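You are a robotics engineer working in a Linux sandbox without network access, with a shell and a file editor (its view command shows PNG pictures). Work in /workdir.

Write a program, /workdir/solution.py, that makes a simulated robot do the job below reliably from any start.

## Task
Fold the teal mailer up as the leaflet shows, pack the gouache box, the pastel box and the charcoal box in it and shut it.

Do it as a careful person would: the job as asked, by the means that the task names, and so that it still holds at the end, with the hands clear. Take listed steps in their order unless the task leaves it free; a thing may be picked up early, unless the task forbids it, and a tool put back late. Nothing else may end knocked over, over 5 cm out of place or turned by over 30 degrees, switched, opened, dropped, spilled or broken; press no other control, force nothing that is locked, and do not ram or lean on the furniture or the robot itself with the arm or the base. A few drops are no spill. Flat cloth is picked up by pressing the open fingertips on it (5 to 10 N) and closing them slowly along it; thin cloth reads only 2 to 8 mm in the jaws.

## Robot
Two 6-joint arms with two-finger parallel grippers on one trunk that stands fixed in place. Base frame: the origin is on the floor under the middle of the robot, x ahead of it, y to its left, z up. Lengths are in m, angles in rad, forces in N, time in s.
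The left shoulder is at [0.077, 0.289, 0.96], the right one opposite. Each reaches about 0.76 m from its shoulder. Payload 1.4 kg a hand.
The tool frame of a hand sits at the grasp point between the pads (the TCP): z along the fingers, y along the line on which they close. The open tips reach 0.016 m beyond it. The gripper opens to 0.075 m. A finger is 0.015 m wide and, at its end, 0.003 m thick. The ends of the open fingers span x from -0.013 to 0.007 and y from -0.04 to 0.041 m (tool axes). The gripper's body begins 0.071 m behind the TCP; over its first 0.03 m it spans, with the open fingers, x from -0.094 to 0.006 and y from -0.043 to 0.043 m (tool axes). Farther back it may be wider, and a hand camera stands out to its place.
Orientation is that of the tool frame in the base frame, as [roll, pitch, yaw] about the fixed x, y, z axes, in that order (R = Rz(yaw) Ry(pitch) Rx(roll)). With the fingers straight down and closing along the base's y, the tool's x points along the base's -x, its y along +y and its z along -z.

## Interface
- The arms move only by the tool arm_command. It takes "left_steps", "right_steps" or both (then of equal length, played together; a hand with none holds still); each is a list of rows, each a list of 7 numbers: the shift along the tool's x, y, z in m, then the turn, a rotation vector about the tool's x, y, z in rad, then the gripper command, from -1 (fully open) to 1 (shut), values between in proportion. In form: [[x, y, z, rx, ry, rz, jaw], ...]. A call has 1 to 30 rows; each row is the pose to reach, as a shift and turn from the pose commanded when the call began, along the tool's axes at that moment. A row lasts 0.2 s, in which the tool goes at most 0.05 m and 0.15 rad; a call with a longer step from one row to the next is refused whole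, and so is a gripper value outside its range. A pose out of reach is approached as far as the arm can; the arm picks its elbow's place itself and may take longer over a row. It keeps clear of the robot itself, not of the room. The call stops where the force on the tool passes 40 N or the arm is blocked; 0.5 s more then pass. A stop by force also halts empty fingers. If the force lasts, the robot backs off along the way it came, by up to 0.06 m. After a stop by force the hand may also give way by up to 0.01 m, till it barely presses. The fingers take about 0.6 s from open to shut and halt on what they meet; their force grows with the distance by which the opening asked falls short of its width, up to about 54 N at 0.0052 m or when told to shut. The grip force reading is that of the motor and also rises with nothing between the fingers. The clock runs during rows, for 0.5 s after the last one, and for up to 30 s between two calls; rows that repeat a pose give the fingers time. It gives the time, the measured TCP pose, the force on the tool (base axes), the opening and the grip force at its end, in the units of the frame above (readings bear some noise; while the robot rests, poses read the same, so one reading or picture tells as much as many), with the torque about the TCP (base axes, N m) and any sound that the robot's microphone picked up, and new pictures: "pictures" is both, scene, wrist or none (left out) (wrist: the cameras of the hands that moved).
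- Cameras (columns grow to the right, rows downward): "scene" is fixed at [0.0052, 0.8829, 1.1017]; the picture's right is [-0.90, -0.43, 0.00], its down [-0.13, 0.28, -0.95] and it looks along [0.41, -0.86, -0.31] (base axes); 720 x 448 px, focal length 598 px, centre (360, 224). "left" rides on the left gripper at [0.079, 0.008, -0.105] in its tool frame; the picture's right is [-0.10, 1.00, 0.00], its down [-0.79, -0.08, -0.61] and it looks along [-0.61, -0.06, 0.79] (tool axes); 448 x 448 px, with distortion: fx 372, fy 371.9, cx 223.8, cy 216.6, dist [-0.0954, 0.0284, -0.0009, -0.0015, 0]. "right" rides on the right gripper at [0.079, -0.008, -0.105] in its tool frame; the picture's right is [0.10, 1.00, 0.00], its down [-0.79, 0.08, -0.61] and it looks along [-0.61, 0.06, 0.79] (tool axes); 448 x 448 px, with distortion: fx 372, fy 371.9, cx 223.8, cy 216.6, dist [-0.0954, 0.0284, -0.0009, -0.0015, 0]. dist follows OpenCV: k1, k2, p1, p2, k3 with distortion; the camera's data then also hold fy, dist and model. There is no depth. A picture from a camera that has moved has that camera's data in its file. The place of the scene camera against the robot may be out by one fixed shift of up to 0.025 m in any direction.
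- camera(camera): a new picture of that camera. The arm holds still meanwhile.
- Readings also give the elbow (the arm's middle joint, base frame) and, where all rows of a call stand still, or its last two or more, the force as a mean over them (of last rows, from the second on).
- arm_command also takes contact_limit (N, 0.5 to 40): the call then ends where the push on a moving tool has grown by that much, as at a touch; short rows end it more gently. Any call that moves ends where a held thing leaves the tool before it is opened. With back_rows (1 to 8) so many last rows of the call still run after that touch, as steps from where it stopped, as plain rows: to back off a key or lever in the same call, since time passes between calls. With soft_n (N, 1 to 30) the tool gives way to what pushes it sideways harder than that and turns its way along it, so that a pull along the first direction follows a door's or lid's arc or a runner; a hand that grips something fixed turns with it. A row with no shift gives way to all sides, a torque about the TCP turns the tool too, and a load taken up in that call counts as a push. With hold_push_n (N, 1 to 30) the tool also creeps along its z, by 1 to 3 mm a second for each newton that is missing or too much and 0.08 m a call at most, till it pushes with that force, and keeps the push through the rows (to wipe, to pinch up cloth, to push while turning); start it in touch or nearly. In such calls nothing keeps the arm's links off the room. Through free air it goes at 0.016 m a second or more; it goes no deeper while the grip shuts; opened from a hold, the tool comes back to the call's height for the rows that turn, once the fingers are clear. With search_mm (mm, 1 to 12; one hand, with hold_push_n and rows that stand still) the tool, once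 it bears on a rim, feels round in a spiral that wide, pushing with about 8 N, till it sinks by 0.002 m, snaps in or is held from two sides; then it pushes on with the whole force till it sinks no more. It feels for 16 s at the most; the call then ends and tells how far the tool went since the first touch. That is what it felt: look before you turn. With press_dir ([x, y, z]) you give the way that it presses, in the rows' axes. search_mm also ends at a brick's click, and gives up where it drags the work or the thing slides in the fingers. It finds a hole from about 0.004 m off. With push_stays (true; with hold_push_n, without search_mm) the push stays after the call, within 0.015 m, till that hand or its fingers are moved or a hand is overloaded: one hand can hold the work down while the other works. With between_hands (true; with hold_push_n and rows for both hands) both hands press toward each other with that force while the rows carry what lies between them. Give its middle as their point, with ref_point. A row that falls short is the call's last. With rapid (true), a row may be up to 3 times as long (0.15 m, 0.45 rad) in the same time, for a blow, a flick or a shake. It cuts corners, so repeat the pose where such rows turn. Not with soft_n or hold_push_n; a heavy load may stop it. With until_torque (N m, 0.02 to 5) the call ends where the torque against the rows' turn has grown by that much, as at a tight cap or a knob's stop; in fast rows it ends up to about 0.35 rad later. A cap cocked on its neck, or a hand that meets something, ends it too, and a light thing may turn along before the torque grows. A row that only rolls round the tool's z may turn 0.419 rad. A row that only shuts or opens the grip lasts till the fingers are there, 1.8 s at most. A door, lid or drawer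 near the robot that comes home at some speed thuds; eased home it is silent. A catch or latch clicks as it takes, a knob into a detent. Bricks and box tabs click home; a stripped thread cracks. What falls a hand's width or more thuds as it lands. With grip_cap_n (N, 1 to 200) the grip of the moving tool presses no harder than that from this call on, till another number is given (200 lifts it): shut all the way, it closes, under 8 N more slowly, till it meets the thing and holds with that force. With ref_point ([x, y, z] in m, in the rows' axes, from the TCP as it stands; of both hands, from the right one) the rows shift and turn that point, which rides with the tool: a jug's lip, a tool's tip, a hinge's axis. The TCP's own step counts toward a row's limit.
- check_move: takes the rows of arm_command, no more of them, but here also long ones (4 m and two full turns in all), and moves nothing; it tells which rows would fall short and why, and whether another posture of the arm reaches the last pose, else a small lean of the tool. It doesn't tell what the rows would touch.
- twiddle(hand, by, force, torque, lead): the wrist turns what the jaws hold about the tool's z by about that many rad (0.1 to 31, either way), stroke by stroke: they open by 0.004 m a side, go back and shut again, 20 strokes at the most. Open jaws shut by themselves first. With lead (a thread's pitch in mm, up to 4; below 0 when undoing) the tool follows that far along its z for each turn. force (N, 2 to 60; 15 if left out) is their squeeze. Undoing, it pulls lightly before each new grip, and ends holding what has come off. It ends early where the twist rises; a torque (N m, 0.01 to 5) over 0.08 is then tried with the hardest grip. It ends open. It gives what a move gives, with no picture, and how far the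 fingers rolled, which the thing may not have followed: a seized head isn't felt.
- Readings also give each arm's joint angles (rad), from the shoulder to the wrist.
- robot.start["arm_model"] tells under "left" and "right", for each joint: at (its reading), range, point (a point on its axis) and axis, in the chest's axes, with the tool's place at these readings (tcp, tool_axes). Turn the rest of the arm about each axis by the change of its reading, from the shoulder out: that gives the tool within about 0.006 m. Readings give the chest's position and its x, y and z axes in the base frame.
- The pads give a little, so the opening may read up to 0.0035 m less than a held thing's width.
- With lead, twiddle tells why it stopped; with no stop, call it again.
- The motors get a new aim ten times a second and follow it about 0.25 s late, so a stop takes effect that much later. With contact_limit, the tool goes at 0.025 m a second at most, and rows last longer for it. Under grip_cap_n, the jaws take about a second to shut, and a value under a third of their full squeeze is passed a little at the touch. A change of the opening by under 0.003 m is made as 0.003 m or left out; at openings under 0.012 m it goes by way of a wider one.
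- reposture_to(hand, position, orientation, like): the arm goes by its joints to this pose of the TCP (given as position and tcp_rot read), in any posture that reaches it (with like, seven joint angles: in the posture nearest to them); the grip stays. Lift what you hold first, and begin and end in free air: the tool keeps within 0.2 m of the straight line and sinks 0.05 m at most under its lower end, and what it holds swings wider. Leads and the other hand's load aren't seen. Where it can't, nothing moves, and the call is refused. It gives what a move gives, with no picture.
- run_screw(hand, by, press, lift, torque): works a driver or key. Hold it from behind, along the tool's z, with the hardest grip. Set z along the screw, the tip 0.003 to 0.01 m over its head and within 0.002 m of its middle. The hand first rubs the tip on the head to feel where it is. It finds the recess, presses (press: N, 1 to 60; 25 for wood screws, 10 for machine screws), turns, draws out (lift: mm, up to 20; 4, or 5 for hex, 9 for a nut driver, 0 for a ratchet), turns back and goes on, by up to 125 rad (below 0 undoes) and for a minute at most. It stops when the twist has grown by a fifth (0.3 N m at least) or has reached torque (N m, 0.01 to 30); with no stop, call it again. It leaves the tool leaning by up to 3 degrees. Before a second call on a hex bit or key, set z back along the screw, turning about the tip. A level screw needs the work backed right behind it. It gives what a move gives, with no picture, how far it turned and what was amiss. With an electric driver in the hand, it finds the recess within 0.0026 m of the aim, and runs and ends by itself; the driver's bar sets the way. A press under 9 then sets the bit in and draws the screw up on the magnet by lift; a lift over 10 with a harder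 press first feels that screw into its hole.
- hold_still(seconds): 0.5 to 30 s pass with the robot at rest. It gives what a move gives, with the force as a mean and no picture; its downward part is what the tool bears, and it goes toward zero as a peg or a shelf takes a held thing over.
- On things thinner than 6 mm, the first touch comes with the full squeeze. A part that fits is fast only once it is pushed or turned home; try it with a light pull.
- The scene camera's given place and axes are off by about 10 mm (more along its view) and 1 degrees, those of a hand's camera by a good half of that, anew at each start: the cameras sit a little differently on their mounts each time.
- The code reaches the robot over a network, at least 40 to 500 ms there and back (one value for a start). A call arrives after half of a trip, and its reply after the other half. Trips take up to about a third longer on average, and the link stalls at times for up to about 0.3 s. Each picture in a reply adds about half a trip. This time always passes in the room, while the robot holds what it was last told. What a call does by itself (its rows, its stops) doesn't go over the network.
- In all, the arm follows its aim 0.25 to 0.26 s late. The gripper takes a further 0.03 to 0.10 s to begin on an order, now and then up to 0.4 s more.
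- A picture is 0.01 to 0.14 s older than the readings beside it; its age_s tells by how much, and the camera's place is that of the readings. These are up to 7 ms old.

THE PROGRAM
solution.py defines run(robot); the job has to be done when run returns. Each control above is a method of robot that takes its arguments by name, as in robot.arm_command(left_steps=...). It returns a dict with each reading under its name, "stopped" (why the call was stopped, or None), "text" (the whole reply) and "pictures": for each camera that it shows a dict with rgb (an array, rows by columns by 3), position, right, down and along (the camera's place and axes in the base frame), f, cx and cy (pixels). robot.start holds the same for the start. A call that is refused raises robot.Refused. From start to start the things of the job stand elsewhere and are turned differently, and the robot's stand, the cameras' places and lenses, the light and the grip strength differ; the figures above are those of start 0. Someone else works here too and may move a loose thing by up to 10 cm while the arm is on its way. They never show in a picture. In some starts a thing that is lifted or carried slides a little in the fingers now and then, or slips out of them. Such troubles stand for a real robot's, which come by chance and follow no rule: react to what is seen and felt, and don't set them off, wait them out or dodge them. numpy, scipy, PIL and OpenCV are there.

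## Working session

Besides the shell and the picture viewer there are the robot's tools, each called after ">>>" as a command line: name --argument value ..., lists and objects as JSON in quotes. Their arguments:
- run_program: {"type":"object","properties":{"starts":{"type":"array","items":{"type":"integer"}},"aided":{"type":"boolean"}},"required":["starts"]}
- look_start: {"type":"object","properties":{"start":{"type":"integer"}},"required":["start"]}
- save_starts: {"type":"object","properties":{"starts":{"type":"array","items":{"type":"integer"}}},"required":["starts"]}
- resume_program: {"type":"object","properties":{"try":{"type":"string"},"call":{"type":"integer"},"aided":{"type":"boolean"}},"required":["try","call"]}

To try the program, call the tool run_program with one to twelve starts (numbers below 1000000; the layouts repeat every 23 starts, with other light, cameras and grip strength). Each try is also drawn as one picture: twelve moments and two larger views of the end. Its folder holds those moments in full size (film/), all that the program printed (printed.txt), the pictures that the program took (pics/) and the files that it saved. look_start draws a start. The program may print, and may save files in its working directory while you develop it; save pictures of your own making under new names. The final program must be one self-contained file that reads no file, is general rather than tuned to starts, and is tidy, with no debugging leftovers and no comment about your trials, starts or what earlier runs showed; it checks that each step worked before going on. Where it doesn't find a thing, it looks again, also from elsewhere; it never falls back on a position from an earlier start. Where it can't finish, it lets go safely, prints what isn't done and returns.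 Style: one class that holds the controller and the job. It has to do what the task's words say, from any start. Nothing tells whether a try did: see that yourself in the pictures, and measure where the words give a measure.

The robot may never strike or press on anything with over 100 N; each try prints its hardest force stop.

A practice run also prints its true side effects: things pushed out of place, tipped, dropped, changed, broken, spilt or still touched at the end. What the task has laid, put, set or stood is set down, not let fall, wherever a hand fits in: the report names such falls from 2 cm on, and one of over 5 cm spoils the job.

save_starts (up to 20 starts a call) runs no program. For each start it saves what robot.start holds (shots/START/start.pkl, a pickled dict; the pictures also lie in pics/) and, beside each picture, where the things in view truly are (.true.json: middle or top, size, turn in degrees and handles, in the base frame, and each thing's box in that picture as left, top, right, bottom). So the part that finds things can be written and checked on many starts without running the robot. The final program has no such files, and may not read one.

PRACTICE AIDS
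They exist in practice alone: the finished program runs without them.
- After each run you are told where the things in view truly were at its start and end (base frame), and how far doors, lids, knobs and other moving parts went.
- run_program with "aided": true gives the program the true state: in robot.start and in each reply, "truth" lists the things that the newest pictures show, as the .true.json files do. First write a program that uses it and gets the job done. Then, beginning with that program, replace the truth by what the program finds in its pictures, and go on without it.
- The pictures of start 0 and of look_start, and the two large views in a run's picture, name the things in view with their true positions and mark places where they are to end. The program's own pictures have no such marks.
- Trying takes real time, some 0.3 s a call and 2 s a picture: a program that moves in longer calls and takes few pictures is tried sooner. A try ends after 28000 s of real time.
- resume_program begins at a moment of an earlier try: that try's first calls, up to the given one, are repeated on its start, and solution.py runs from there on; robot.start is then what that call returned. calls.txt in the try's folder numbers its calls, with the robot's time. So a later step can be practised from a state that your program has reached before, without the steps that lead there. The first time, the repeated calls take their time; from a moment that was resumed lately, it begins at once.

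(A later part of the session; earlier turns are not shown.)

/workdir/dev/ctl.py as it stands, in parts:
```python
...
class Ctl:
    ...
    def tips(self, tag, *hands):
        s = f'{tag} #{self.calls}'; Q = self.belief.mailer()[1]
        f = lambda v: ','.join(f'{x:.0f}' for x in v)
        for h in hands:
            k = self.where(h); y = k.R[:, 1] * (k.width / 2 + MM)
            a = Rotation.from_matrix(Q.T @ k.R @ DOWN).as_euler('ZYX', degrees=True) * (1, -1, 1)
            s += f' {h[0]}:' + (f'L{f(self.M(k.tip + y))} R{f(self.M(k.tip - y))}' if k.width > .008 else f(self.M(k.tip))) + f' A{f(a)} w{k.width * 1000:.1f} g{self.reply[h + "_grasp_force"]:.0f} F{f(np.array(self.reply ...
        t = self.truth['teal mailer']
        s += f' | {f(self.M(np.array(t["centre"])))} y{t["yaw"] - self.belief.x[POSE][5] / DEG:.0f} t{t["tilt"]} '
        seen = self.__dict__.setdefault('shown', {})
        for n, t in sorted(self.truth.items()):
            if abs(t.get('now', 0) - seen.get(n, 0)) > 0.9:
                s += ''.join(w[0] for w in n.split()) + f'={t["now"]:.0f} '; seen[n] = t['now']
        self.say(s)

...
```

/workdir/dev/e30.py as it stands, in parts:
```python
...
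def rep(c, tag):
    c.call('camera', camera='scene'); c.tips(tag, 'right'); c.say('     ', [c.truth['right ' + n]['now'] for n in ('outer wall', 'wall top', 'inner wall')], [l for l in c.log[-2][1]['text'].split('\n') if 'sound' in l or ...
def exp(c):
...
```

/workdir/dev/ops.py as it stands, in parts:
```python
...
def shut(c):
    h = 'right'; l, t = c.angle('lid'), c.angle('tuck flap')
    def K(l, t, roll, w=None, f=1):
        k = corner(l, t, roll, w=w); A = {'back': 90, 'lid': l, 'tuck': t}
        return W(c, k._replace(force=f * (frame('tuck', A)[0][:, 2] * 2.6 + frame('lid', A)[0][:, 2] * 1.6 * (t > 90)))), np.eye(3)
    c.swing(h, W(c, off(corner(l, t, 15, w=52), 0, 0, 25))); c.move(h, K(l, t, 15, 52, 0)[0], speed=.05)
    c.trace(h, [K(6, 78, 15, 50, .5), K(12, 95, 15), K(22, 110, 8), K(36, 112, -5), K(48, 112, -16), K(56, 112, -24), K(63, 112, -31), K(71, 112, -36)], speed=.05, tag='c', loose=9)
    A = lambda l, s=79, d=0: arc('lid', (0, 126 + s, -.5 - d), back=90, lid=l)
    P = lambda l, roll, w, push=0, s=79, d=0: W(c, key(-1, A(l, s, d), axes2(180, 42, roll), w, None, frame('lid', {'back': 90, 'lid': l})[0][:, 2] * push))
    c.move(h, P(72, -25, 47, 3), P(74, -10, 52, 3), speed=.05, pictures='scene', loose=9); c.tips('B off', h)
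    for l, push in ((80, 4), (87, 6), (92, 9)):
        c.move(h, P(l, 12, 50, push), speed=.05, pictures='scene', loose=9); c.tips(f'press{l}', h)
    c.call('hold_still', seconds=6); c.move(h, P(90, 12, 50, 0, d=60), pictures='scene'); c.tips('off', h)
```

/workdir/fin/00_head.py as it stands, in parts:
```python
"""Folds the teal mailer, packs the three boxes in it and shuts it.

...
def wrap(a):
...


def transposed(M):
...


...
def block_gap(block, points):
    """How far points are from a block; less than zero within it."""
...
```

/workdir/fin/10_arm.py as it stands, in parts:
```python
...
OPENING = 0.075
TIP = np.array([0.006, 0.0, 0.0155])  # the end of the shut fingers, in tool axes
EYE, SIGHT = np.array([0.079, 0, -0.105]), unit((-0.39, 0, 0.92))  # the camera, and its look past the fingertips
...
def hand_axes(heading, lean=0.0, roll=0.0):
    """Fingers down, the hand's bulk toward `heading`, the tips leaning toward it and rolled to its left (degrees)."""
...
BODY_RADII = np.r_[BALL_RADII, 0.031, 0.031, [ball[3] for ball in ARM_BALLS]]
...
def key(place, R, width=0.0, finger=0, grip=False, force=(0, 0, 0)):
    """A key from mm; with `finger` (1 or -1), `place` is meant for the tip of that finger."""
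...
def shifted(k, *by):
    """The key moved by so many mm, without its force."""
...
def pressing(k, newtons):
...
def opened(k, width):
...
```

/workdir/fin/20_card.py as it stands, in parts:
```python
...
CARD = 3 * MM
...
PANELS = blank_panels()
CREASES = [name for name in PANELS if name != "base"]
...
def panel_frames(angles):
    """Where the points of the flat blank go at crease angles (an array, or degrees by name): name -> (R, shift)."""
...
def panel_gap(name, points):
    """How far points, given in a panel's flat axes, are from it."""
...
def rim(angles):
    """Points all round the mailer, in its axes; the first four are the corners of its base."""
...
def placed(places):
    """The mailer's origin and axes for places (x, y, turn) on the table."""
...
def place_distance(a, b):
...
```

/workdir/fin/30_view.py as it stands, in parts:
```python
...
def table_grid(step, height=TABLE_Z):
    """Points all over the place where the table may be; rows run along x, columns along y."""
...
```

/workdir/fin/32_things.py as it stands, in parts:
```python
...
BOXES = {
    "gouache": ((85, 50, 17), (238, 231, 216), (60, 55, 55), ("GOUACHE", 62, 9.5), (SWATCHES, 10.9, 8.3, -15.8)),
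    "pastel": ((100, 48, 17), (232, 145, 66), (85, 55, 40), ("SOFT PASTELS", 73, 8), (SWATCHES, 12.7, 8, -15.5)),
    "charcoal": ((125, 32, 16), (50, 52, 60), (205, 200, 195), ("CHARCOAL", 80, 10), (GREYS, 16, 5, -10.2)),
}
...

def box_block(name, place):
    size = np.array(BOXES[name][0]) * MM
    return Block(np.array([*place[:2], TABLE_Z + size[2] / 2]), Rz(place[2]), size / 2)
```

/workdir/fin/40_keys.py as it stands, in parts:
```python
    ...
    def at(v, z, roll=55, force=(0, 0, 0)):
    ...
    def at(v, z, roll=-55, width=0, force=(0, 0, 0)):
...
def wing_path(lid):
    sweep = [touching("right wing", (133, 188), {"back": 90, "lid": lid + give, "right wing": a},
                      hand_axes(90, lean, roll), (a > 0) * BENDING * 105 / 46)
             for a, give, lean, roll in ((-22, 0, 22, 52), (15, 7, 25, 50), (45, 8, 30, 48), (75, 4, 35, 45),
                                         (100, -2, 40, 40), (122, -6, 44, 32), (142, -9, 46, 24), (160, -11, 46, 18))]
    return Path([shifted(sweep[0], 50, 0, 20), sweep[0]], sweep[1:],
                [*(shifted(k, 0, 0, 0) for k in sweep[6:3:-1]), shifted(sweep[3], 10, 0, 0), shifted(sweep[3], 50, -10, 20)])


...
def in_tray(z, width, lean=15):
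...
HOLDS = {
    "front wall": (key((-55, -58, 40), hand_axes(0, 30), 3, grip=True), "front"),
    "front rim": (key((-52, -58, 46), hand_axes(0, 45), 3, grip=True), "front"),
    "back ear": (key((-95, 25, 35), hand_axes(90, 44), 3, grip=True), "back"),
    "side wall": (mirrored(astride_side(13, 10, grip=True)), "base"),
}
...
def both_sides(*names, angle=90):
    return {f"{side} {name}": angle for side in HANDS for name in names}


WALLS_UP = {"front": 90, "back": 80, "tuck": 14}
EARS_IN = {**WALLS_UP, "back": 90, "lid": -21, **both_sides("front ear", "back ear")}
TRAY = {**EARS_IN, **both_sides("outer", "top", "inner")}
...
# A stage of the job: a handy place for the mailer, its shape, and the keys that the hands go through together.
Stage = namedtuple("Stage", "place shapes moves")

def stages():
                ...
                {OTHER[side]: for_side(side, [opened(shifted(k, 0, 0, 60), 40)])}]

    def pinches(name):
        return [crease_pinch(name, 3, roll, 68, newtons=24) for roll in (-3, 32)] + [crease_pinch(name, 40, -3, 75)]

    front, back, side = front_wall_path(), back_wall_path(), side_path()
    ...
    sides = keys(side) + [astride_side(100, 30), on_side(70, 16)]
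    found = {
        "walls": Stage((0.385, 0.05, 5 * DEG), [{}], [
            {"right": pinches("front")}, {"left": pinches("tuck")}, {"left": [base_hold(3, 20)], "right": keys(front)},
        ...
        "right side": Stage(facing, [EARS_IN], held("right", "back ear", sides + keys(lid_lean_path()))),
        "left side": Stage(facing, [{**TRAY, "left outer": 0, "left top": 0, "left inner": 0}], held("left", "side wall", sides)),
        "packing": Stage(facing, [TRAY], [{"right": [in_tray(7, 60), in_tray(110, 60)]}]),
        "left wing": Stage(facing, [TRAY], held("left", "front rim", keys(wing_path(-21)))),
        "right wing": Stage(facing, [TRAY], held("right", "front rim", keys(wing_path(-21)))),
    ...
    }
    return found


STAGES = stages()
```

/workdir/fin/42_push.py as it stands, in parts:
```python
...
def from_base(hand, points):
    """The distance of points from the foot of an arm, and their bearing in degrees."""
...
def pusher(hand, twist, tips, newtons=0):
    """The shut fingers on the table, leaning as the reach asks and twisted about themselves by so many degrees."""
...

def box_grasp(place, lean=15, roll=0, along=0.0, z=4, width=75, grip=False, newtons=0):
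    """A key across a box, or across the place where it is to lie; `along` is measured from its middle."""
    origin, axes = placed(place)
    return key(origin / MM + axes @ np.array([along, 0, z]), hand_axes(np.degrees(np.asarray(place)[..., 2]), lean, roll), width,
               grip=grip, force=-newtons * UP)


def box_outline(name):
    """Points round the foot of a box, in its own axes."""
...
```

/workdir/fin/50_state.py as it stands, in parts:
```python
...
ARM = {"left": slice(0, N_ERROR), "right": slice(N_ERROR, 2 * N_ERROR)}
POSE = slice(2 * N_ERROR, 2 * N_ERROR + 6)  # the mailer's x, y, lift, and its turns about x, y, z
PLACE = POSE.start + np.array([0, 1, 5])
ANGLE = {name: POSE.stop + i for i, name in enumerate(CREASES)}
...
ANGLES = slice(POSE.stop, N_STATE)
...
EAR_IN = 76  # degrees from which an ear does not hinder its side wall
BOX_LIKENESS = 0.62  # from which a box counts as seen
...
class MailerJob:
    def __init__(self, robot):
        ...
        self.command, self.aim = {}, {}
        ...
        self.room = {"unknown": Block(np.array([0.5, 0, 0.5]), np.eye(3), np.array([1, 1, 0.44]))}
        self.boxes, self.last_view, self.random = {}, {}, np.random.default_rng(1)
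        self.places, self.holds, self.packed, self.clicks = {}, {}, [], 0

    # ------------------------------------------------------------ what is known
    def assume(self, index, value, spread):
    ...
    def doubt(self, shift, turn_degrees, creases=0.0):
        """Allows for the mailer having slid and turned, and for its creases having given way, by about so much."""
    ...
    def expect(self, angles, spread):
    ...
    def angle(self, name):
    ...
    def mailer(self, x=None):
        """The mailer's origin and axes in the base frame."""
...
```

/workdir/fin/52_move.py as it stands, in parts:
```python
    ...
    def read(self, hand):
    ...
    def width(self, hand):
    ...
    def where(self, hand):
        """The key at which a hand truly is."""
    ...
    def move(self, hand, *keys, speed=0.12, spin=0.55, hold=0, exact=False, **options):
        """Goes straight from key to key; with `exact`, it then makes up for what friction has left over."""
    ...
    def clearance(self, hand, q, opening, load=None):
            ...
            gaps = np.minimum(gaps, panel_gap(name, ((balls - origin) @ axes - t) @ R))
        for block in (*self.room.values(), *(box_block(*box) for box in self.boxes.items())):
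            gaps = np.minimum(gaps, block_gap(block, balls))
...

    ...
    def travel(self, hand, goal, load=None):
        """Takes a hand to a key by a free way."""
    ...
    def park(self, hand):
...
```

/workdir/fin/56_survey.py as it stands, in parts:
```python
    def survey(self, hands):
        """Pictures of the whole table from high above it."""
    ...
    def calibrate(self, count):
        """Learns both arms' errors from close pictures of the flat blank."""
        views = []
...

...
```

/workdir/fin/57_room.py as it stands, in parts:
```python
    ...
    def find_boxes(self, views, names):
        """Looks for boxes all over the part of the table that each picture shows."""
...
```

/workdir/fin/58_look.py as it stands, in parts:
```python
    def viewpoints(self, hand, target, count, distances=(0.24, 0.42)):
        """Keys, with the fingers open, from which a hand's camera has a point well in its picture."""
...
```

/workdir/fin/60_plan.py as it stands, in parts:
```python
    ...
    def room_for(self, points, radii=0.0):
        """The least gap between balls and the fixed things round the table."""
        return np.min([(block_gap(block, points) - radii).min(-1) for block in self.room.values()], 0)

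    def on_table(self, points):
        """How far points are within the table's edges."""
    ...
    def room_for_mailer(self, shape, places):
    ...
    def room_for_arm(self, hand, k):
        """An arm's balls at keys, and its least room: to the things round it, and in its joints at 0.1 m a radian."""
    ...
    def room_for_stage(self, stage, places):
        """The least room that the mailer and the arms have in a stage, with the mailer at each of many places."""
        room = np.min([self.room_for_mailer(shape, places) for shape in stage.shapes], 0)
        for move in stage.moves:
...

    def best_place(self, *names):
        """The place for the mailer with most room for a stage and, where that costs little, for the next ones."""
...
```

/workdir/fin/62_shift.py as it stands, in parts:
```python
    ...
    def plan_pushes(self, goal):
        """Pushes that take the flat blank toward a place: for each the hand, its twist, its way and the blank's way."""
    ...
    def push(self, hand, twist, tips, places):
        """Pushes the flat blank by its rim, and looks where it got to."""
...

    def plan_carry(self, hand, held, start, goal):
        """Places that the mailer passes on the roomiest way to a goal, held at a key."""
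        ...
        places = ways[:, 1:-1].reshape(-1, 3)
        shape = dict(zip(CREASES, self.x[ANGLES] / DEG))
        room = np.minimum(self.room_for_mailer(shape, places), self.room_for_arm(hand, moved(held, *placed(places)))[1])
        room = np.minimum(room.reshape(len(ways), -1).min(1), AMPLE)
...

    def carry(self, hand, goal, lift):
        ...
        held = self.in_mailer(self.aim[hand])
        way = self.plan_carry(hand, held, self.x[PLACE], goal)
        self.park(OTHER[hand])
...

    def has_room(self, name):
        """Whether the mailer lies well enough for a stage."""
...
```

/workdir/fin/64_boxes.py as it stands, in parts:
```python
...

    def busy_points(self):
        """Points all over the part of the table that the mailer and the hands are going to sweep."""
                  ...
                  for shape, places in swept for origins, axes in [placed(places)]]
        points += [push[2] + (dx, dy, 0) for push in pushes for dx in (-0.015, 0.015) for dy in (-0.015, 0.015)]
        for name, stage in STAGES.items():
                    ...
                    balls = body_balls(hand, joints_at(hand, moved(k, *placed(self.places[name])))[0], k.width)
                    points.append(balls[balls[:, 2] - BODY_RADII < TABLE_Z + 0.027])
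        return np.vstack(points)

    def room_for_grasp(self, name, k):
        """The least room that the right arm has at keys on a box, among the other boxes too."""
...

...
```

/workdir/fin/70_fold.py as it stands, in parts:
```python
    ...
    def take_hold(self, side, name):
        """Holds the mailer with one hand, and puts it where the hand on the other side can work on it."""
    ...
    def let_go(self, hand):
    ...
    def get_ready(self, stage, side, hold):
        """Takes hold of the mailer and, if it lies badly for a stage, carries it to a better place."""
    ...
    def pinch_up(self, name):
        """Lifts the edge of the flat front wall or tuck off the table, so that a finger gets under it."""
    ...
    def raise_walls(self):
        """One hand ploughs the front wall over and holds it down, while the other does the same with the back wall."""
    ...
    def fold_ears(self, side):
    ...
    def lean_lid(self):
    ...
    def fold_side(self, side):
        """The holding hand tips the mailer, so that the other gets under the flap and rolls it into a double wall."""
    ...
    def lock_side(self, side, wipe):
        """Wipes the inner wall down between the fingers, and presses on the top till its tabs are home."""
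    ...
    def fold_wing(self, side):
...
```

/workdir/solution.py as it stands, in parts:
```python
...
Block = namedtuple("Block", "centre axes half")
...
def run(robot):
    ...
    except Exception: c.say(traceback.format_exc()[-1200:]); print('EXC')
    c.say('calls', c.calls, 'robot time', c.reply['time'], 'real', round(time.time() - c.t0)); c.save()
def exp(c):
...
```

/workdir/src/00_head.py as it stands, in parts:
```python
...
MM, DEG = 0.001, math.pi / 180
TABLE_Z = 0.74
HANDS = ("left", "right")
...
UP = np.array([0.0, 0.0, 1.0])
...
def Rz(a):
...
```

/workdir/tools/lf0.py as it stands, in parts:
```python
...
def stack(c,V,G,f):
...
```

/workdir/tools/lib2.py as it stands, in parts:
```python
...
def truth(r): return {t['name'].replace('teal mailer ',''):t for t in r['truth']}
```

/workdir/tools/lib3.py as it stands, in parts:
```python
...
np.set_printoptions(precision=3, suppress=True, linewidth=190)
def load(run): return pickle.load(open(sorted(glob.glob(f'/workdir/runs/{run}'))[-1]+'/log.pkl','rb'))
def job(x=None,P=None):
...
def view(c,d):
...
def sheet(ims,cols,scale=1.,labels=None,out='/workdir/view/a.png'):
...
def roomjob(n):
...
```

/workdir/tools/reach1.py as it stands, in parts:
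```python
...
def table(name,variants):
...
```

View /workdir/view/a.png

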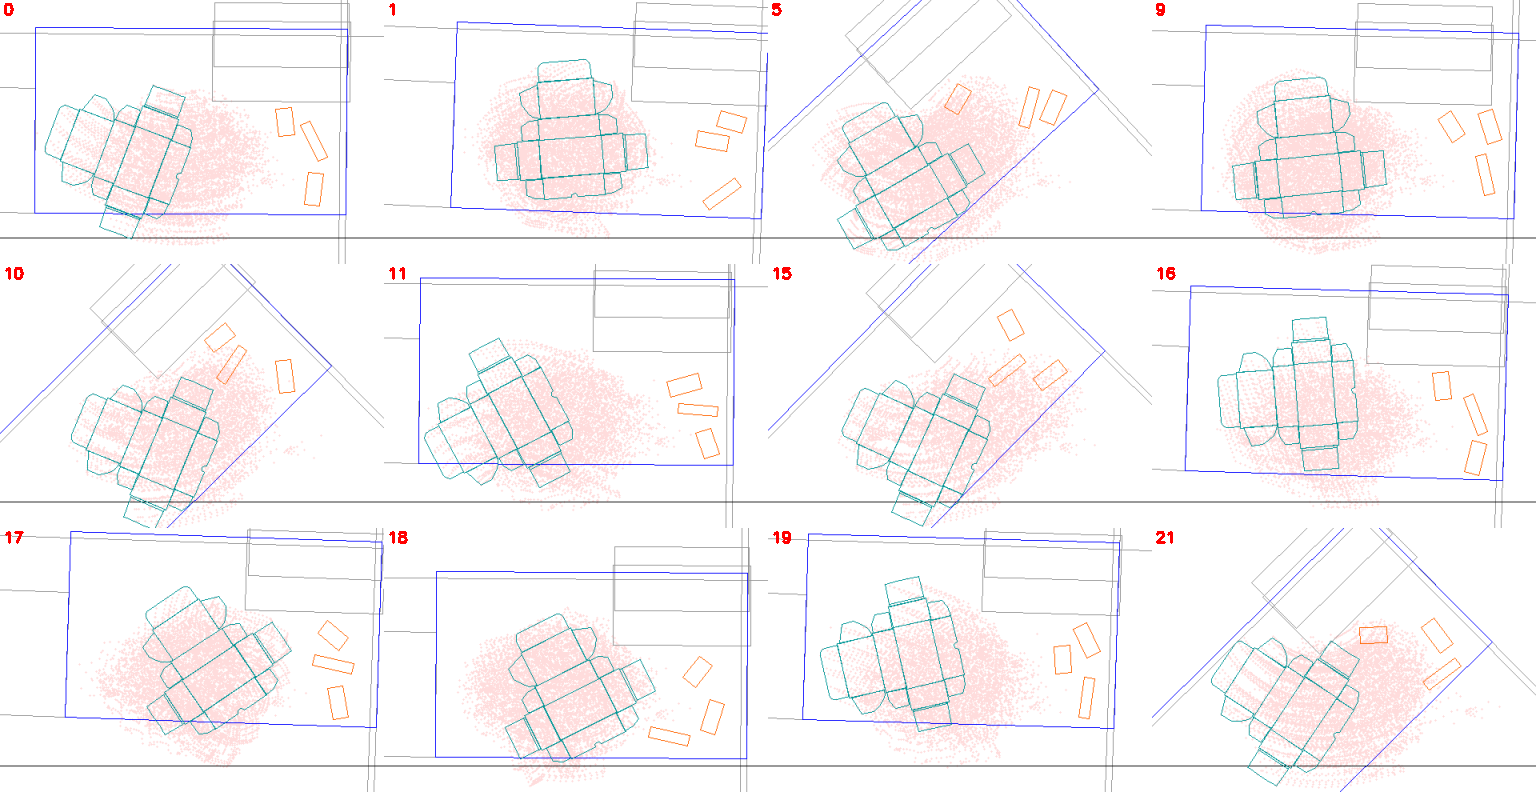

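```bash
cd /workdir && python3 - <<'E'
def sub(f,a,b):
    s=open(f).read(); assert a in s,(f,a); open(f,'w').write(s.replace(a,b))
sub('fin/32_things.py','''def box_block(name, place):
    size = np.array(BOXES[name][0]) * MM
    return Block(np.array([*place[:2], TABLE_Z + size[2] / 2]), Rz(place[2]), size / 2)''','''def box_block(name, place, level=0.0):
    size = np.array(BOXES[name][0]) * MM
    return Block(np.array([*place[:2], TABLE_Z + level * MM + size[2] / 2]), Rz(place[2]), size / 2)''')
sub('fin/42_push.py','''def box_grasp(place, lean=15, roll=0, along=0.0, z=4, width=75, grip=False, newtons=0):
    """A key across a box, or across the place where it is to lie; `along` is measured from its middle."""
    origin, axes = placed(place)
    return key(origin / MM + axes @ np.array([along, 0, z]), hand_axes(np.degrees(np.asarray(place)[..., 2]), lean, roll), width,
               grip=grip, force=-newtons * UP)
''','''# How a box is taken: the hand's lean and roll (degrees), its offset along the box and its opening (mm).
Grasp = namedtuple("Grasp", "lean roll along opening")


def box_key(place, level, grasp, grip=False):
    """The key across a box that lies at a place, `level` mm above the table."""
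    origin, axes = placed(place)
    R = hand_axes(np.degrees(place[..., 2]), grasp.lean, grasp.roll)
    return key(origin / MM + axes @ np.array([grasp.along, 0, level + 5]), R, grasp.opening, grip=grip)
''')
sub('fin/52_move.py','(box_block(*box) for box in self.boxes.items())','map(self.block_of, self.boxes)')
sub('fin/60_plan.py','''        """The least gap between balls and the fixed things round the table."""
        return np.min([(block_gap(block, points) - radii).min(-1) for block in self.room.values()], 0)''','''        """The least gap between balls and the things that are to stay where they are."""
        return np.min([(block_gap(block, points) - radii).min(-1) for block in (*self.room.values(), *self.parked)], 0)''')
sub('fin/50_state.py','''        self.places, self.holds, self.packed, self.clicks = {}, {}, [], 0
''','''        self.places, self.holds, self.clicks = {}, {}, 0
        self.beneath, self.parked, self.packed, self.finished = {}, [], [], []
''')
s=open('fin/64_boxes.py').read()
a=s.index('    def room_for_grasp')
s=s[:a].replace('''                    points.append(balls[balls[:, 2] - BODY_RADII < TABLE_Z + 0.027])
        return np.vstack(points)
''','''                    low = balls[:, 2] - BODY_RADII < TABLE_Z + 0.052
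                    points += [balls[low] + BODY_RADII[low, None] * Rz(a)[:, 0] * 0.8 for a in range(6)]
        return np.vstack(points)
''')+'''    def level_of(self, name):
        """How high a box lies, in mm: on another box, on the flat blank or on the table."""
        if name in self.beneath:
            return self.level_of(self.beneath[name]) + BOXES[self.beneath[name]][0][2]
        origin, axes = self.mailer()
        gap = min(panel_gap(panel, (placed(self.boxes[name])[0] - origin) @ axes) for panel in PANELS)
        return CARD / MM * (gap < 0.01 and self.angle("front") < 45)

    def block_of(self, name):
        return box_block(name, self.boxes[name], self.level_of(name))

    def room_for_grasp(self, name, k, over_others=False):
        """The least room that the right arm has at keys on a box, beside the mailer and the other boxes too."""
        balls, room = self.room_for_arm("right", k)
        room = np.minimum(room, self.room_for_arm("right", shifted(k, 0, 0, 40))[1])
        room = np.minimum(room, (balls[..., 52:, 2] - BODY_RADII[52:]).min(-1) - TABLE_Z)
        origin, axes = self.mailer()
        for panel, (R, t) in panel_frames(self.x[ANGLES]).items():
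            if self.angle("front") > 45:
                room = np.minimum(room, (panel_gap(panel, ((balls - origin) @ axes - t) @ R) - BODY_RADII).min(-1))
        for other in self.boxes:
            if other != name and not (over_others and np.linalg.norm(self.block_of(other).centre - k.tip) < 0.05):
                room = np.minimum(room, (block_gap(self.block_of(other), balls) - BODY_RADII).min(-1) + 0.004)
        return room

    def plan_grasp(self, name, upright):
        """How best to take a box, and by how much the hand is turned from it; None if it cannot be taken."""
        (length, width, _), options = BOXES[name][0], []
        for lean in (15, 5, 25) if upright else (15, 5, 25, -10, 35, 45):
            for roll, along in [(0, 0)] if upright else [(r, a * length) for r in (0, -12, 12) for a in (0, -0.25, 0.25)]:
                for grasp in (Grasp(lean, roll, along, 75), Grasp(lean, roll, along, width + 16)):
                    awkward = abs(lean - 15) / 10 + abs(roll) / 4 + abs(along) / 12 + (grasp.opening < 75) * 3
                    for flip in (0, math.pi):
                        k = box_key(self.boxes[name] + flip * UP, self.level_of(name), grasp)
                        room = self.room_for_grasp(name, k, name in self.beneath) / MM
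                        if room > 5:
                            options.append((min(room, 18) - awkward, grasp, flip))
        return max(options)[1:] if options else None

    def leeway(self, name, places, busy):
        """How far a box at each of some places is from the points that will be swept."""
        origins, axes = placed(places)
        return np.minimum(busy.query((origins[:, None] + box_outline(name) @ transposed(axes))[..., :2])[0].min(1), 0.06)

    def parking_place(self, name, grasp, busy):
        """Where a held box is best out of the way and can be taken again: the place, and the box under it or None."""
        handy, others = Grasp(20, 0, 0, BOXES[name][0][1] + 16), [other for other in self.boxes if other != name]
        grid = table_grid(0.015).reshape(-1, 3)
        distance, bearing = from_base("right", grid)
        near = (self.on_table(grid) > 0.03) & (self.room_for(grid[:, None]) > 0.03) & (distance < 0.6)
        places = np.vstack([np.c_[grid[near, :2], (bearing[near] + twist) * DEG] for twist in range(-90, 91, 30)])
        origins, axes = placed(places)
        outlines = origins[:, None] + box_outline(name) @ transposed(axes)
        room = np.minimum(self.on_table(outlines).min(1) + 0.005, self.room_for(outlines))
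        room = np.minimum(room, self.leeway(name, places, cKDTree(self.mailer_points(self.x[ANGLES], self.x[None, PLACE])[:, :2])) - 0.012)
        for other in others:
            room = np.minimum(room, block_gap(self.block_of(other), outlines + 0.008 * UP).min(1) - 0.012)
        places, room = places[room > 0.007], room[room > 0.007]
        for way in (grasp, handy):
            room = np.minimum(room, self.room_for_grasp(name, box_key(places, 0, way)))
        options = [(places, room, None)]
        for other in set(others) - set(self.beneath.values()):
            level = self.level_of(other) + BOXES[other][0][2]
            for place in (self.boxes[other], self.boxes[other] + math.pi * UP):
                room = min(self.room_for_grasp(name, box_key(place, level, way), True) for way in (grasp, handy))
                options.append((place[None], np.array([room]), other))
        best = (0.0, None, None)
        for places, room, other in options:
            leeway = self.leeway(name, places, busy)
            if other:
                leeway = np.minimum(leeway, self.leeway(other, places, busy))
                room = room * (leeway > LEEWAY)
            scores = np.minimum(leeway, LEEWAY + 0.004 if other else 0.03) + 0.2 * leeway * (not other) + np.minimum(room, 0.018)
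            scores = (scores + 0.05 - 0.005 * place_distance(places, self.boxes[name])) * (room > 0.007)
            if len(scores) and scores.max() > best[0]:
                best = (scores.max(), places[scores.argmax()], other)
        if not best[0]:
            raise RuntimeError(f"there is no place to put the {name} box aside")
        return best[1:]

    def sight_box(self, name, view, reach):
        """Looks for a box in a picture, near where it is thought to be."""
        score, place = self.see_box(view, name, self.boxes[name][:2], reach, self.level_of(name) * MM)
        if score > BOX_LIKENESS:
            self.boxes[name] = place
        return score > BOX_LIKENESS

    def locate_box(self, name):
        """Looks at a box from close by; if it is not there, round about; and then all over the table."""
        self.park("left")
        for reach, distances in ((0.04, (0.17, 0.25)), (0.12, (0.24, 0.32)), (0.15, (0.3, 0.42)), (0.15, (0.3, 0.42))):
            options = self.viewpoints("right", self.block_of(name).centre, 20, distances) if name in self.boxes else []
            if options:
                self.travel("right", min(options, key=lambda k: (k.R @ SIGHT)[2] + self.random.uniform(0, reach * 2)))
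                if self.sight_box(name, self.snap("right"), reach):
                    return
        self.boxes.pop(name, None)
        self.beneath.pop(name, None)
        self.note_boxes(self.survey(("right",)))
        if name not in self.boxes:
            raise RuntimeError(f"the {name} box is not to be seen")

    def note_boxes(self, views):
        """Finds the boxes whose places are not known."""
        sightings = self.find_boxes(views, [name for name in BOXES if name not in self.boxes and name not in self.packed])
        for score, name, place in sorted(((s, name, p) for name in sightings for s, p in sightings[name]), key=lambda s: -s[0]):
            apart = all(np.linalg.norm((place - other)[:2]) > 0.03 for other in self.boxes.values())
            if score > BOX_LIKENESS - 0.05 and name not in self.boxes and apart:
                self.boxes[name] = place

    def draw_near(self, name):
        """Draws a box that cannot be grasped toward the arm with a fingertip, by one end, so that it turns too."""
        (origin, axes), (length, width, _) = placed(self.boxes[name]), BOXES[name][0]
        radial, options = Rz(from_base("right", origin)[1] * DEG)[:, 0], []
        spots = [(a * length, s * width / 2, (0, s, 0)) for a in (-0.3, 0, 0.3) for s in (-1, 1)]
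        for along, across, normal in spots + [(s * length / 2, 0, (s, 0, 0)) for s in (-1, 1)]:
            arm, outward = axes @ (along, across, 0) * MM, axes @ normal
            tips = origin + arm + np.outer((0.022, -0.04), outward) + (self.level_of(name) + 5) * MM * UP
            aligning = np.cross(arm, -outward)[2] * np.cross(axes[:, 0], radial)[2] * (axes[:, 0] @ radial)
            for twist in (0, -70, 70):
                room = self.room_for_grasp(name, pusher("right", twist, tips)).min()
                options.append((outward @ radial + 40 * aligning + 10 * min(room, 0.02) - 9 * (room < 0.003), twist, tips))
        score, twist, tips = max(options, key=lambda option: option[0])
        if score < -5:
            raise RuntimeError(f"the {name} box is out of reach")
        start, end = (pusher("right", twist, tip) for tip in tips)
        self.travel("right", shifted(start, 0, 0, 45))
        self.move("right", start, speed=0.06, exact=True)
        self.move("right", end, speed=0.04)
        self.move("right", shifted(end, 0, 0, 45))
        self.boxes[name] = self.boxes[name] + (tips[1] - tips[0]) / 2

    def check_grip(self, name):
        if abs(self.width("right") / MM - BOXES[name][0][1]) > 5:
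            raise RuntimeError(f"the {name} box is not in the fingers")

    def move_box(self, name, grasp, flip, goal, hover):
        """Takes a box, and sets it down from above at a key."""
        before, level = self.boxes[name], self.level_of(name)
        self.travel("right", shifted(box_key(before + flip * UP, level, grasp), 0, 0, 55))
        if self.sight_box(name, self.snap("right"), 0.11) and place_distance(before, self.boxes[name]) > 0.02:
            raise RuntimeError(f"the {name} box has been moved")
        place = self.boxes[name]
        k = box_key(place + flip * UP, level, grasp)
        self.move("right", shifted(k, 0, 0, 22), exact=True)
        self.move("right", k, speed=0.06)
        self.move("right", k._replace(grip=True), hold=9, grip_cap_n=25)
        self.check_grip(name)
        self.move("right", shifted(k, 0, 0, 50)._replace(grip=True), speed=0.08)
        load = (self.block_of(name).centre + 0.8 * box_outline(name) @ Rz(place[2]).T - k.tip) @ k.R + TIP
        del self.boxes[name]
        self.beneath.pop(name, None)
        try:
            self.travel("right", shifted(goal, 0, 0, hover), np.c_[load, np.full(len(load), 0.012)])
            self.check_grip(name)
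        except RuntimeError:
            self.boxes[name] = place
            raise
        self.move("right", shifted(goal, 0, 0, 10), speed=0.08, exact=True)
        self.move("right", pressing(shifted(goal, 0, 0, -1), 3), speed=0.03, hold=1)
        wide = opened(goal, BOXES[name][0][1] + 10)
        self.move("right", wide, hold=2, grip_cap_n=200)
        self.move("right", shifted(wide, 0, 0, hover))

    def put_aside(self, name, busy):
        way = self.plan_grasp(name, False)
        if way is None:
            self.draw_near(name)
        else:
            place, other = self.parking_place(name, way[0], busy)
            level = self.level_of(other) + BOXES[other][0][2] if other else 0
            self.move_box(name, *way, box_key(place, level, way[0], True), 50)
            self.boxes[name] = place
            if other:
                self.beneath[name] = other

    def in_the_way(self, busy):
        """The boxes that lie where the work is to be done, the nearest to the right arm first."""
        names = [name for name in set(self.boxes) - set(self.beneath.values())
                 if self.leeway(name, self.boxes[name][None], busy)[0] < LEEWAY * (1 if name in self.handled else 2)]
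        return sorted(names, key=lambda name: (self.handled.count(name), from_base("right", self.boxes[name])[0]))

    def clear_box(self, name, busy):
        self.handled.append(name)
        self.locate_box(name)
        self.put_aside(name, busy)
        self.locate_box(name)

    def pack(self, name):
        """Puts a box into the mailer, or else does what has to be done before that."""
        busy = cKDTree(self.mailer_points(self.x[ANGLES], self.x[None, PLACE])[:, :2])
        while name in self.beneath.values():
            name = next(upper for upper, lower in self.beneath.items() if lower == name)
        self.locate_box(name)
        way = self.plan_grasp(name, True) if name == list(BOXES)[len(self.packed)] else None
        if way is None:
            return self.put_aside(name, busy)
        level = CARD / MM + sum(BOXES[other][0][2] for other in self.packed)
        self.move_box(name, *way, *self.at("right", in_tray(level + 5, way[0].opening, way[0].lean)), 100 - level)
        self.packed.append(name)

'''
a=s.index('    def busy_points'); b=s.index('        points += [push[2]')
s=s[:a]+'''    @staticmethod
    def mailer_points(angles, places):
        """Points all over the mailer, at each of some places."""
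        grid = np.stack(np.meshgrid(np.arange(-0.24, 0.25, 0.02), np.arange(-0.13, 0.31, 0.02), [CARD / 2]), -1).reshape(-1, 3)
        points = [grid[panel_gap(name, grid) < 0] @ R.T + t for name, (R, t) in panel_frames(angles).items()]
        origins, axes = placed(places)
        return (origins[:, None] + np.vstack([rim(angles), *points]) @ transposed(axes)).reshape(-1, 3)

    def busy_points(self):
        """Points all over the part of the table that the mailer and the hands are going to sweep."""
        walls, pushes = self.places["walls"], self.plan_pushes(self.places["walls"])
        points = [self.mailer_points({}, np.vstack([self.x[PLACE], walls, *(push[3] for push in pushes)])),
                  self.mailer_points(WALLS_UP, self.plan_carry("left", HOLDS["front wall"][0], WALLS_UP, walls, self.places["right ears"]))]
        points += [self.mailer_points(stage.shape, self.places[name][None]) for name, stage in STAGES.items()]
'''+s[b:]
open('fin/64_boxes.py','w').write(s)
sub('fin/62_shift.py','def plan_carry(self, hand, held, start, goal):','def plan_carry(self, hand, held, shape, start, goal):')
sub('fin/62_shift.py','''        shape = dict(zip(CREASES, self.x[ANGLES] / DEG))
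''','')
sub('fin/62_shift.py','self.plan_carry(hand, held, self.x[PLACE], goal)','self.plan_carry(hand, held, self.x[ANGLES], self.x[PLACE], goal)')
sub('fin/60_plan.py','np.min([self.room_for_mailer(shape, places) for shape in stage.shapes], 0)','self.room_for_mailer(stage.shape, places)')
s=open('fin/40_keys.py').read()
for x in ('{}','WALLS_UP','EARS_IN','TRAY','READY','{**TRAY, "left outer": 0, "left top": 0, "left inner": 0}'): s=s.replace(f', [{x}], ',f', {x}, ')
s=s.replace('place shapes moves','place shape moves').replace('    found = {\n','    return {\n').replace('    return found\n','')
open('fin/40_keys.py','w').write(s)
sub('fin/50_state.py','AMPLE =','LEEWAY = 0.01  # that a box needs from the work\nAMPLE =')
sub('fin/50_state.py','self.beneath, self.parked, self.packed, self.finished = {}, [], [], []','self.beneath, self.handled, self.parked, self.packed = {}, [], [], []\n        self.finished, self.locks = [], {"left": 0, "right": 0}')
E
cat > fin/80_job.py <<'E'
    # ------------------------------------------------------------ the job

    def withdraw(self):
        """Lets go of whatever is held, and takes both hands clear."""
        for hand in HANDS:
            try:
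                self.let_go(hand)
                k = self.where(hand)
                if k.tip[2] < TABLE_Z + 0.1:
                    self.move(hand, k._replace(grip=False, width=min(k.width + 0.01, OPENING)), hold=1, grip_cap_n=200)
                    self.move(hand, shifted(self.aim[hand], *(30 * UP - 40 * k.R[:, 2])), speed=0.06)
            except RuntimeError:
                continue
        for hand in HANDS:
            try:
                self.park(hand)
            except RuntimeError:
                continue

    def until(self, what, done, step, tries=4):
        """Repeats a step till its result is seen."""
        if what in self.finished:
            return
        for _ in range(tries):
            if done():
                break
            try:
                step()
            except RuntimeError as trouble:
                print(f"{what}: {trouble}")
                self.withdraw()
                self.doubt(0.01, 4, 5)
                self.look("right")
        if not done():
            raise RuntimeError(f"{what}: it does not come right")
        self.finished.append(what)

    def clear_table(self):
        if "clearing" in self.finished:
            return
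        busy = cKDTree(self.busy_points()[:, :2])
        try:
            self.until("clearing", lambda: not self.in_the_way(busy), lambda: self.clear_box(self.in_the_way(busy)[0], busy), 10)
        except RuntimeError:
            self.finished.append("clearing")
        self.parked = [self.block_of(name) for name in self.boxes if self.leeway(name, self.boxes[name][None], busy)[0] > 0.004]

    def work_on_walls(self):
        if not self.has_room("walls") and self.angle("front") > 60:
            self.get_ready("walls", "right", "front wall")
            self.let_go("left")
            return
        pushes = [] if self.has_room("walls") else self.plan_pushes(self.places["walls"])
        if pushes:
            self.push(*pushes[0])
        elif self.angle("front") < EDGE_UP:
            self.pinch_up("front")
        elif self.angle("tuck") + 4 * self.angle("back") < EDGE_UP:
            self.pinch_up("tuck")
        else:
            self.raise_walls()

    def side_is_over(self, side):
        return self.angle(f"{side} outer") > 60 and self.angle(f"{side} top") + self.angle(f"{side} inner") > 120

    def work_on_side(self, side):
        clicks = self.clicks
        if side == "left":
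            self.get_ready("left side", "left", "side wall")
        elif self.holds.get("left") != "back ear":
            self.get_ready("right side", "left", "front wall")
            self.take_hold("right", "back ear")
            self.let_go("right")
        self.let_go(side)
        if self.angle("lid") > -10 and side == "right":
            return self.lean_lid()
        if not self.side_is_over(side):
            self.fold_side(side)
        if self.side_is_over(side):
            self.lock_side(side, self.locks[side] + self.clicks - clicks < 2)
            self.locks[side] += self.clicks - clicks
            if self.locks[side] >= 2:
                self.expect({f"{side} {name}": 90 for name in ("outer", "top", "inner")}, 3)
            self.look(side)

    def work_on_packing(self, name):
        if not self.has_room("packing"):
            self.get_ready("packing", "left", "side wall")
        if self.holds:
            for hand in HANDS:
                self.let_go(hand)
            self.park("left")
            self.look("right")
        self.parked = []
        self.pack(name)

    def do(self):
        self.clear_table()
        self.until("front and back walls", lambda: self.angle("front") > 70 and self.angle("back") > 55, self.work_on_walls, 24)
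        for side in HANDS[::-1]:
            self.until(f"{side} ears", lambda: min(self.angle(f"{side} {end} ear") for end in ("front", "back")) > EAR_IN,
                       lambda: self.fold_ears(side))
        for side in HANDS[::-1]:
            self.until(f"{side} side wall", lambda: self.locks[side] >= 2, lambda: self.work_on_side(side), 6)
        for name in BOXES:
            self.until(f"{name} box", lambda: name in self.packed, lambda: self.work_on_packing(name), 8)
        for side in HANDS:
            self.until(f"{side} wing", lambda: self.angle(f"{side} wing") > 84, lambda: self.fold_wing(side))
        self.until("tuck", lambda: self.angle("tuck") > 50 and self.angle("lid") > -12, self.fold_tuck)
        self.until("lid", lambda: self.angle("lid") > 80, self.shut)
        self.withdraw()

E
python3 - <<'E'
def sub(f,a,b):
    s=open(f).read(); assert a in s,(f,a); open(f,'w').write(s.replace(a,b))
sub('/workdir/fin/50_state.py','AMPLE =','EDGE_UP = 6  # degrees from which a finger gets under a flap\nAMPLE =')
E
cat > dev/devtail.py <<'E'

# ======================================================== development only
import pickle, traceback, sys, glob, time
np.set_printoptions(precision=3, suppress=True, linewidth=200)
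TRUE_NAME = {n: (n + ' wall' if n.split()[-1] in ('front', 'back', 'outer', 'inner') else n.replace('top', 'wall top')) for n in CREASES}
TRUE_NAME.update({'tuck': 'tuck flap', 'left wing': 'left lid wing', 'right wing': 'right lid wing'})
SHORT = {n: ''.join(w[0] for w in n.split()) if ' ' in n else n[0].upper() for n in CREASES}
def plain(v):
    if isinstance(v, (Key, Block)): return ('@' + type(v).__name__, *v)
    if isinstance(v, dict): return {k: plain(x) for k, x in v.items()}
    if isinstance(v, list): return [plain(x) for x in v]
    return v
def fancy(v):
    if isinstance(v, tuple) and v and isinstance(v[0], str) and v[0][0] == '@': return globals()[v[0][1:]](*v[1:])
    if isinstance(v, dict): return {k: fancy(x) for k, x in v.items()}
    if isinstance(v, list): return [fancy(x) for x in v]
    return v
def print(*a): DEV.say('!!', *a)
class Dev(MailerJob):
    TRUST = False
    def __init__(self, robot):
        global DEV
        DEV = self
        self.calls, self.truth, self.fresh, self.log, self.looks, self.marks, self.t0, self.gauge, self.shown, self.seenat = 0, {}, [], [], [], {}, time.time(), None, {}, {}
        self.out = open('log.txt', 'w')
        super().__init__(robot); self.note(robot.start)
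    def say(self, *a): self.out.write(' '.join(map(str, a)) + '\n'); self.out.flush()
    def note(self, r):
        self.fresh = [t['name'].replace('teal mailer ', '') for t in r.get('truth', [])]
        self.truth.update(zip(self.fresh, r.get('truth', []))); self.seenat.update({n: self.calls for n in self.fresh})
        if r.get('heard'): self.say('   heard', r['heard'], self.calls)
        if r.get('stopped'): self.say('   stop', self.calls, r['stopped'][:60])
    def call(self, control, **kw):
        r = super().call(control, **kw); self.calls += 1; self.note(r); return r
    def snap(self, hand):
        v = super().snap(hand); pic = dict(self.reply['pictures'][hand]); pic['rgb'] = cv2.imencode('.png', np.asarray(pic['rgb']))[1]
        self.log.append(dict(call=self.calls, hand=hand, picture=pic, p=v.p, R=v.R, opening=v.opening, other=v.other_arm)); v.n = len(self.log) - 1
        return v
    def true_place(self, name='teal mailer'):
        t = self.truth[name]; p = np.array([*t['centre'][:2], t['yaw'] * DEG])
        if self.gauge is None: return p
        a, b = self.gauge; q = b + Rz(b[2] - a[2]) @ (p - a)
        return np.r_[q[:2], wrap(q[2] + 1.) - 1.]
    def true_angles(self):
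        return {n: self.truth[TRUE_NAME[n]]['now'] for n in CREASES if TRUE_NAME[n] in self.truth}
    def get_bearings(self):
        super().get_bearings()
        if self.truth:
            self.gauge = (self.true_place(), self.x[PLACE].copy())
            self.say('boxes', {n: ((p - self.true_place(n + ' box'))[:2] / MM).round() for n, p in self.boxes.items() if n + ' box' in self.truth})
    def look(self, hand, least=2):
        n0, x0, P0, c0 = len(self.log), self.x.copy(), self.P.copy(), self.calls
        super().look(hand, least); f = lambda v: ','.join(f'{x:.0f}' for x in v)
        s = f'   look {len(self.looks)} {hand[0]}{len(self.log) - n0} @{f(self.x[PLACE] / (MM, MM, DEG))}'
        entry = dict(views=list(range(n0, len(self.log))), x0=x0, P0=P0, x=self.x.copy(), P=self.P.astype(np.float32), step=getattr(self, 'step', ''))
        if self.truth:
            self.call('camera', camera='scene'); p, A = self.true_place(), self.true_angles(); t = self.truth['teal mailer']
            entry.update(place=p, angles=A, stale=[n for n in A if self.seenat[TRUE_NAME[n]] <= c0], tilt=t['tilt'])
            d = self.x[PLACE] - p; s += f' err {f((d[0] / MM, d[1] / MM, wrap(d[2]) / DEG))}' + (f' tilt{t["tilt"]}' if t['tilt'] else '')
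            for n, a in A.items():
                if abs(a - self.shown.get(n, 0)) > 2.5 or abs(a - self.angle(n)) > 4:
                    s += f' {SHORT[n]}={a:.0f}' + ('?' if n in entry['stale'] else '') + (f'({self.angle(n):.0f})' if abs(a - self.angle(n)) > 2 else ''); self.shown[n] = a
            if self.TRUST:
                self.x[ARM['left']], self.x[ARM['right']] = x0[ARM['left']], x0[ARM['right']]; self.P = P0
                self.assume(PLACE, p, (.001, .001, .005)); self.assume(np.arange(POSE.start + 2, POSE.start + 5), 0, 1e-4)
                self.expect({n: a for n, a in A.items() if n not in entry['stale']}, 1)
                self.expect({n: x0[ANGLE[n]] / DEG for n in entry['stale']}, 3)
        else:
            for n in CREASES:
                if abs(self.angle(n) - self.shown.get(n, 0)) > 3: s += f' {SHORT[n]}={self.angle(n):.0f}'; self.shown[n] = self.angle(n)
        self.looks.append(entry); self.say(s)
    def sight_box(self, name, view, reach):
        ok = super().sight_box(name, view, reach); e = ''
        if ok and name + ' box' in self.fresh: d = self.boxes[name] - self.true_place(name + ' box'); e = f'err {d[0] / MM:.0f},{d[1] / MM:.0f},{wrap(2 * d[2]) / 2 / DEG:.0f}'
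        self.say(f'   {name} #{view.n} s{self.last_score:.2f}', e); return ok
    def see_box(self, *a, **kw):
        r = super().see_box(*a, **kw); self.last_score = r[0]; return r
    def until(self, what, done, step, tries=4):
        def marked():
            self.mark(); step()
        return super().until(what, done, marked, tries)
    def mark(self):
        d = {k: v for k, v in self.__dict__.items() if k not in ('robot', 'log', 'looks', 'marks', 'out', 't0', 'reply', 'last_view')}
        d['reply'] = {k: v for k, v in self.reply.items() if k != 'pictures'}
        d['last_view'] = {h: SimpleNamespace(**{k: x for k, x in vars(v).items() if k not in ('rgb', 'light', 'tint', 'teal', 'hidden')}) for h, v in self.last_view.items()}
        self.marks[self.calls] = pickle.dumps(plain(d)); self.say(f'#{self.calls}')
    def restore(self, run, call):
        L = pickle.load(open(glob.glob(f'/workdir/runs/{run}')[0] + '/log.pkl', 'rb')); self.__dict__.update(fancy(pickle.loads(L['marks'][call])))
    def tips(self, tag, *hands):
        o, Q = self.mailer(); f = lambda v: ','.join(f'{x:.0f}' for x in v); s = f'      {tag} #{self.calls}'
        for h in hands:
            k = self.where(h); s += f' {h[0]}:{f((k.tip - o) @ Q / MM)} lag {f((self.aim[h].tip - k.tip) @ Q / MM)} w{k.width / MM:.1f}'
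        if self.truth:
            self.call('camera', camera='scene'); d = self.true_place() - self.x[PLACE]; s += f' | {f(d @ Q / (MM, MM, DEG))} t{self.truth["teal mailer"]["tilt"]}'
            for n, a in self.true_angles().items():
                if abs(a - self.shown.get(n, 0)) > 2: s += f' {SHORT[n]}={a:.0f}'; self.shown[n] = a
        self.say(s)
    def save(self):
        pickle.dump(dict(views=self.log, looks=self.looks, marks=self.marks, x=self.x, P=self.P, truth=self.truth), open('log.pkl', 'wb'))
def traced(name):
    inner = getattr(Dev, name)
    def outer(self, *a, **kw):
        self.step = name + ' ' + ' '.join(str(x) for x in a if isinstance(x, (str, bool, int))); self.say(' ', self.step); return inner(self, *a, **kw)
    setattr(Dev, name, outer)
for _n in 'push carry pinch_up raise_walls take_hold fold_ears lean_lid fold_side lock_side fold_wing fold_tuck shut move_box draw_near survey'.split(): traced(_n)
def run(robot):
    c = Dev(robot)
    try: exp(c)
    except Exception: c.say(traceback.format_exc()[-900:])
    if c.truth: c.say('END', ' '.join(f'{SHORT[n]}={a:.0f}' for n, a in c.true_angles().items()))
    c.say('calls', c.calls, 'robot time', c.reply['time'], 'real', round(time.time() - c.t0), 'done:', c.finished[-1:]); c.save()
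E
cat > dev/f2.py <<'E'
def exp(c):
    c.TRUST = True; c.get_bearings(); c.do()
E
python3 - <<'E'
import json,pickle
s=pickle.load(open('/workdir/runs/054_start1/log.pkl','rb'))
print([t['name'] for r in s[-3:] for t in r[1].get('truth',[])][:30])
E
cat > tools/pl2.py <<'E'
import sys; sys.path.insert(0,'tools'); from top2 import *
ims=[]
for n in map(int,sys.argv[1:]) if sys.argv[1:] else LAY:
    c=roomjob(n); t0=time.time(); c.boxes=dict(c.found); s=''
    c.places={name: c.best_place(*list(STAGES)[n:n + (3 if 0 < n < 8 else 1)]) for n, name in enumerate(STAGES)}
    B=c.busy_points(); busy=cKDTree(B[:,:2])
    for _ in range(8):
        w=c.in_the_way(busy)
        if not w: break
        name=w[0]; c.handled.append(name); g=c.plan_grasp(name,False); s+=f' {name[:3]} {g and np.array(g[0]).round().astype(int)}'
        if not g: c.boxes[name]=c.boxes[name]+(-.03,-.01,.3); continue
        try:
            p,o=c.parking_place(name,g[0],busy); c.boxes[name]=p; c.beneath.pop(name,None); s+=f'>{c.leeway(name,p[None],busy)[0]*1000:.0f}{o or ""}'
            if o: c.beneath[name]=o
        except RuntimeError as e: s+='NOPLACE '
    print(n,s,f'{time.time()-t0:.0f}s'); c.boxes={k:box_block(k,p) for k,p in c.boxes.items()}; ims.append(top(c,[c.x[PLACE]],B[::3]))
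sheet(ims,4,.8,labels=sys.argv[1:] or LAY)
E
python3 tools/pl2.py 5 10 15 21 0 18
```

```text
['teal mailer', 'charcoal box', 'violet segment', 'green segment', 'vermilion segment', 'red segment', 'orange triangle', 'teal mailer left front ear', 'teal mailer left wall top', 'violet triangle', 'magenta segment', 'teal mailer left outer wall', 'teal mailer left inner wall', 'teal mailer left lid wing', 'blue segment', 'teal mailer right wall top', 'teal mailer', 'charcoal box', 'violet segment', 'green segment', 'vermilion segment', 'red segment', 'orange triangle', 'teal mailer left front ear', 'teal mailer left wall top', 'violet triangle', 'magenta segment', 'teal mailer left outer wall', 'teal mailer left inner wall', 'teal mailer left lid wing']
5  cha [ 35 -12   0  75]>2 gou None cha [15  0  0 75]>2 gou [ 45   0 -21  75]>1 gou [15  0  0 75]>1 cha [15  0  0 75]>2 gou [15  0  0 75]>1 cha [15  0  0 75]>2 15s
10  pas [15  0  0 75]>4 cha [45  0  0 75]>1 gou None cha [15  0  0 75]>1 pas [15  0  0 75]>4 gou [ 45  12 -21  75]>1 cha [15  0  0 75]>1 pas [15  0  0 75]>4 14s
15  pas [15  0  0 75]>39 cha [15 12  0 75]>1 cha [15  0  0 75]>45pastel 10s
21  pas [15  0  0 75]>3 cha [15  0  0 75]>1 gou [ 25 -12   0  75]>2 cha [15  0  0 75]>1 pas [15  0  0 75]>3 gou [15  0  0 75]>2 cha [15  0  0 75]>1 pas [15  0  0 75]>3 14s
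0  cha [15  0  0 75]>60 pas [15  0  0 75]>31 gou [15  0  0 75]>10 9s
18  pas [15  0  0 75]>40 cha [15  0  0 75]>33 9s
```

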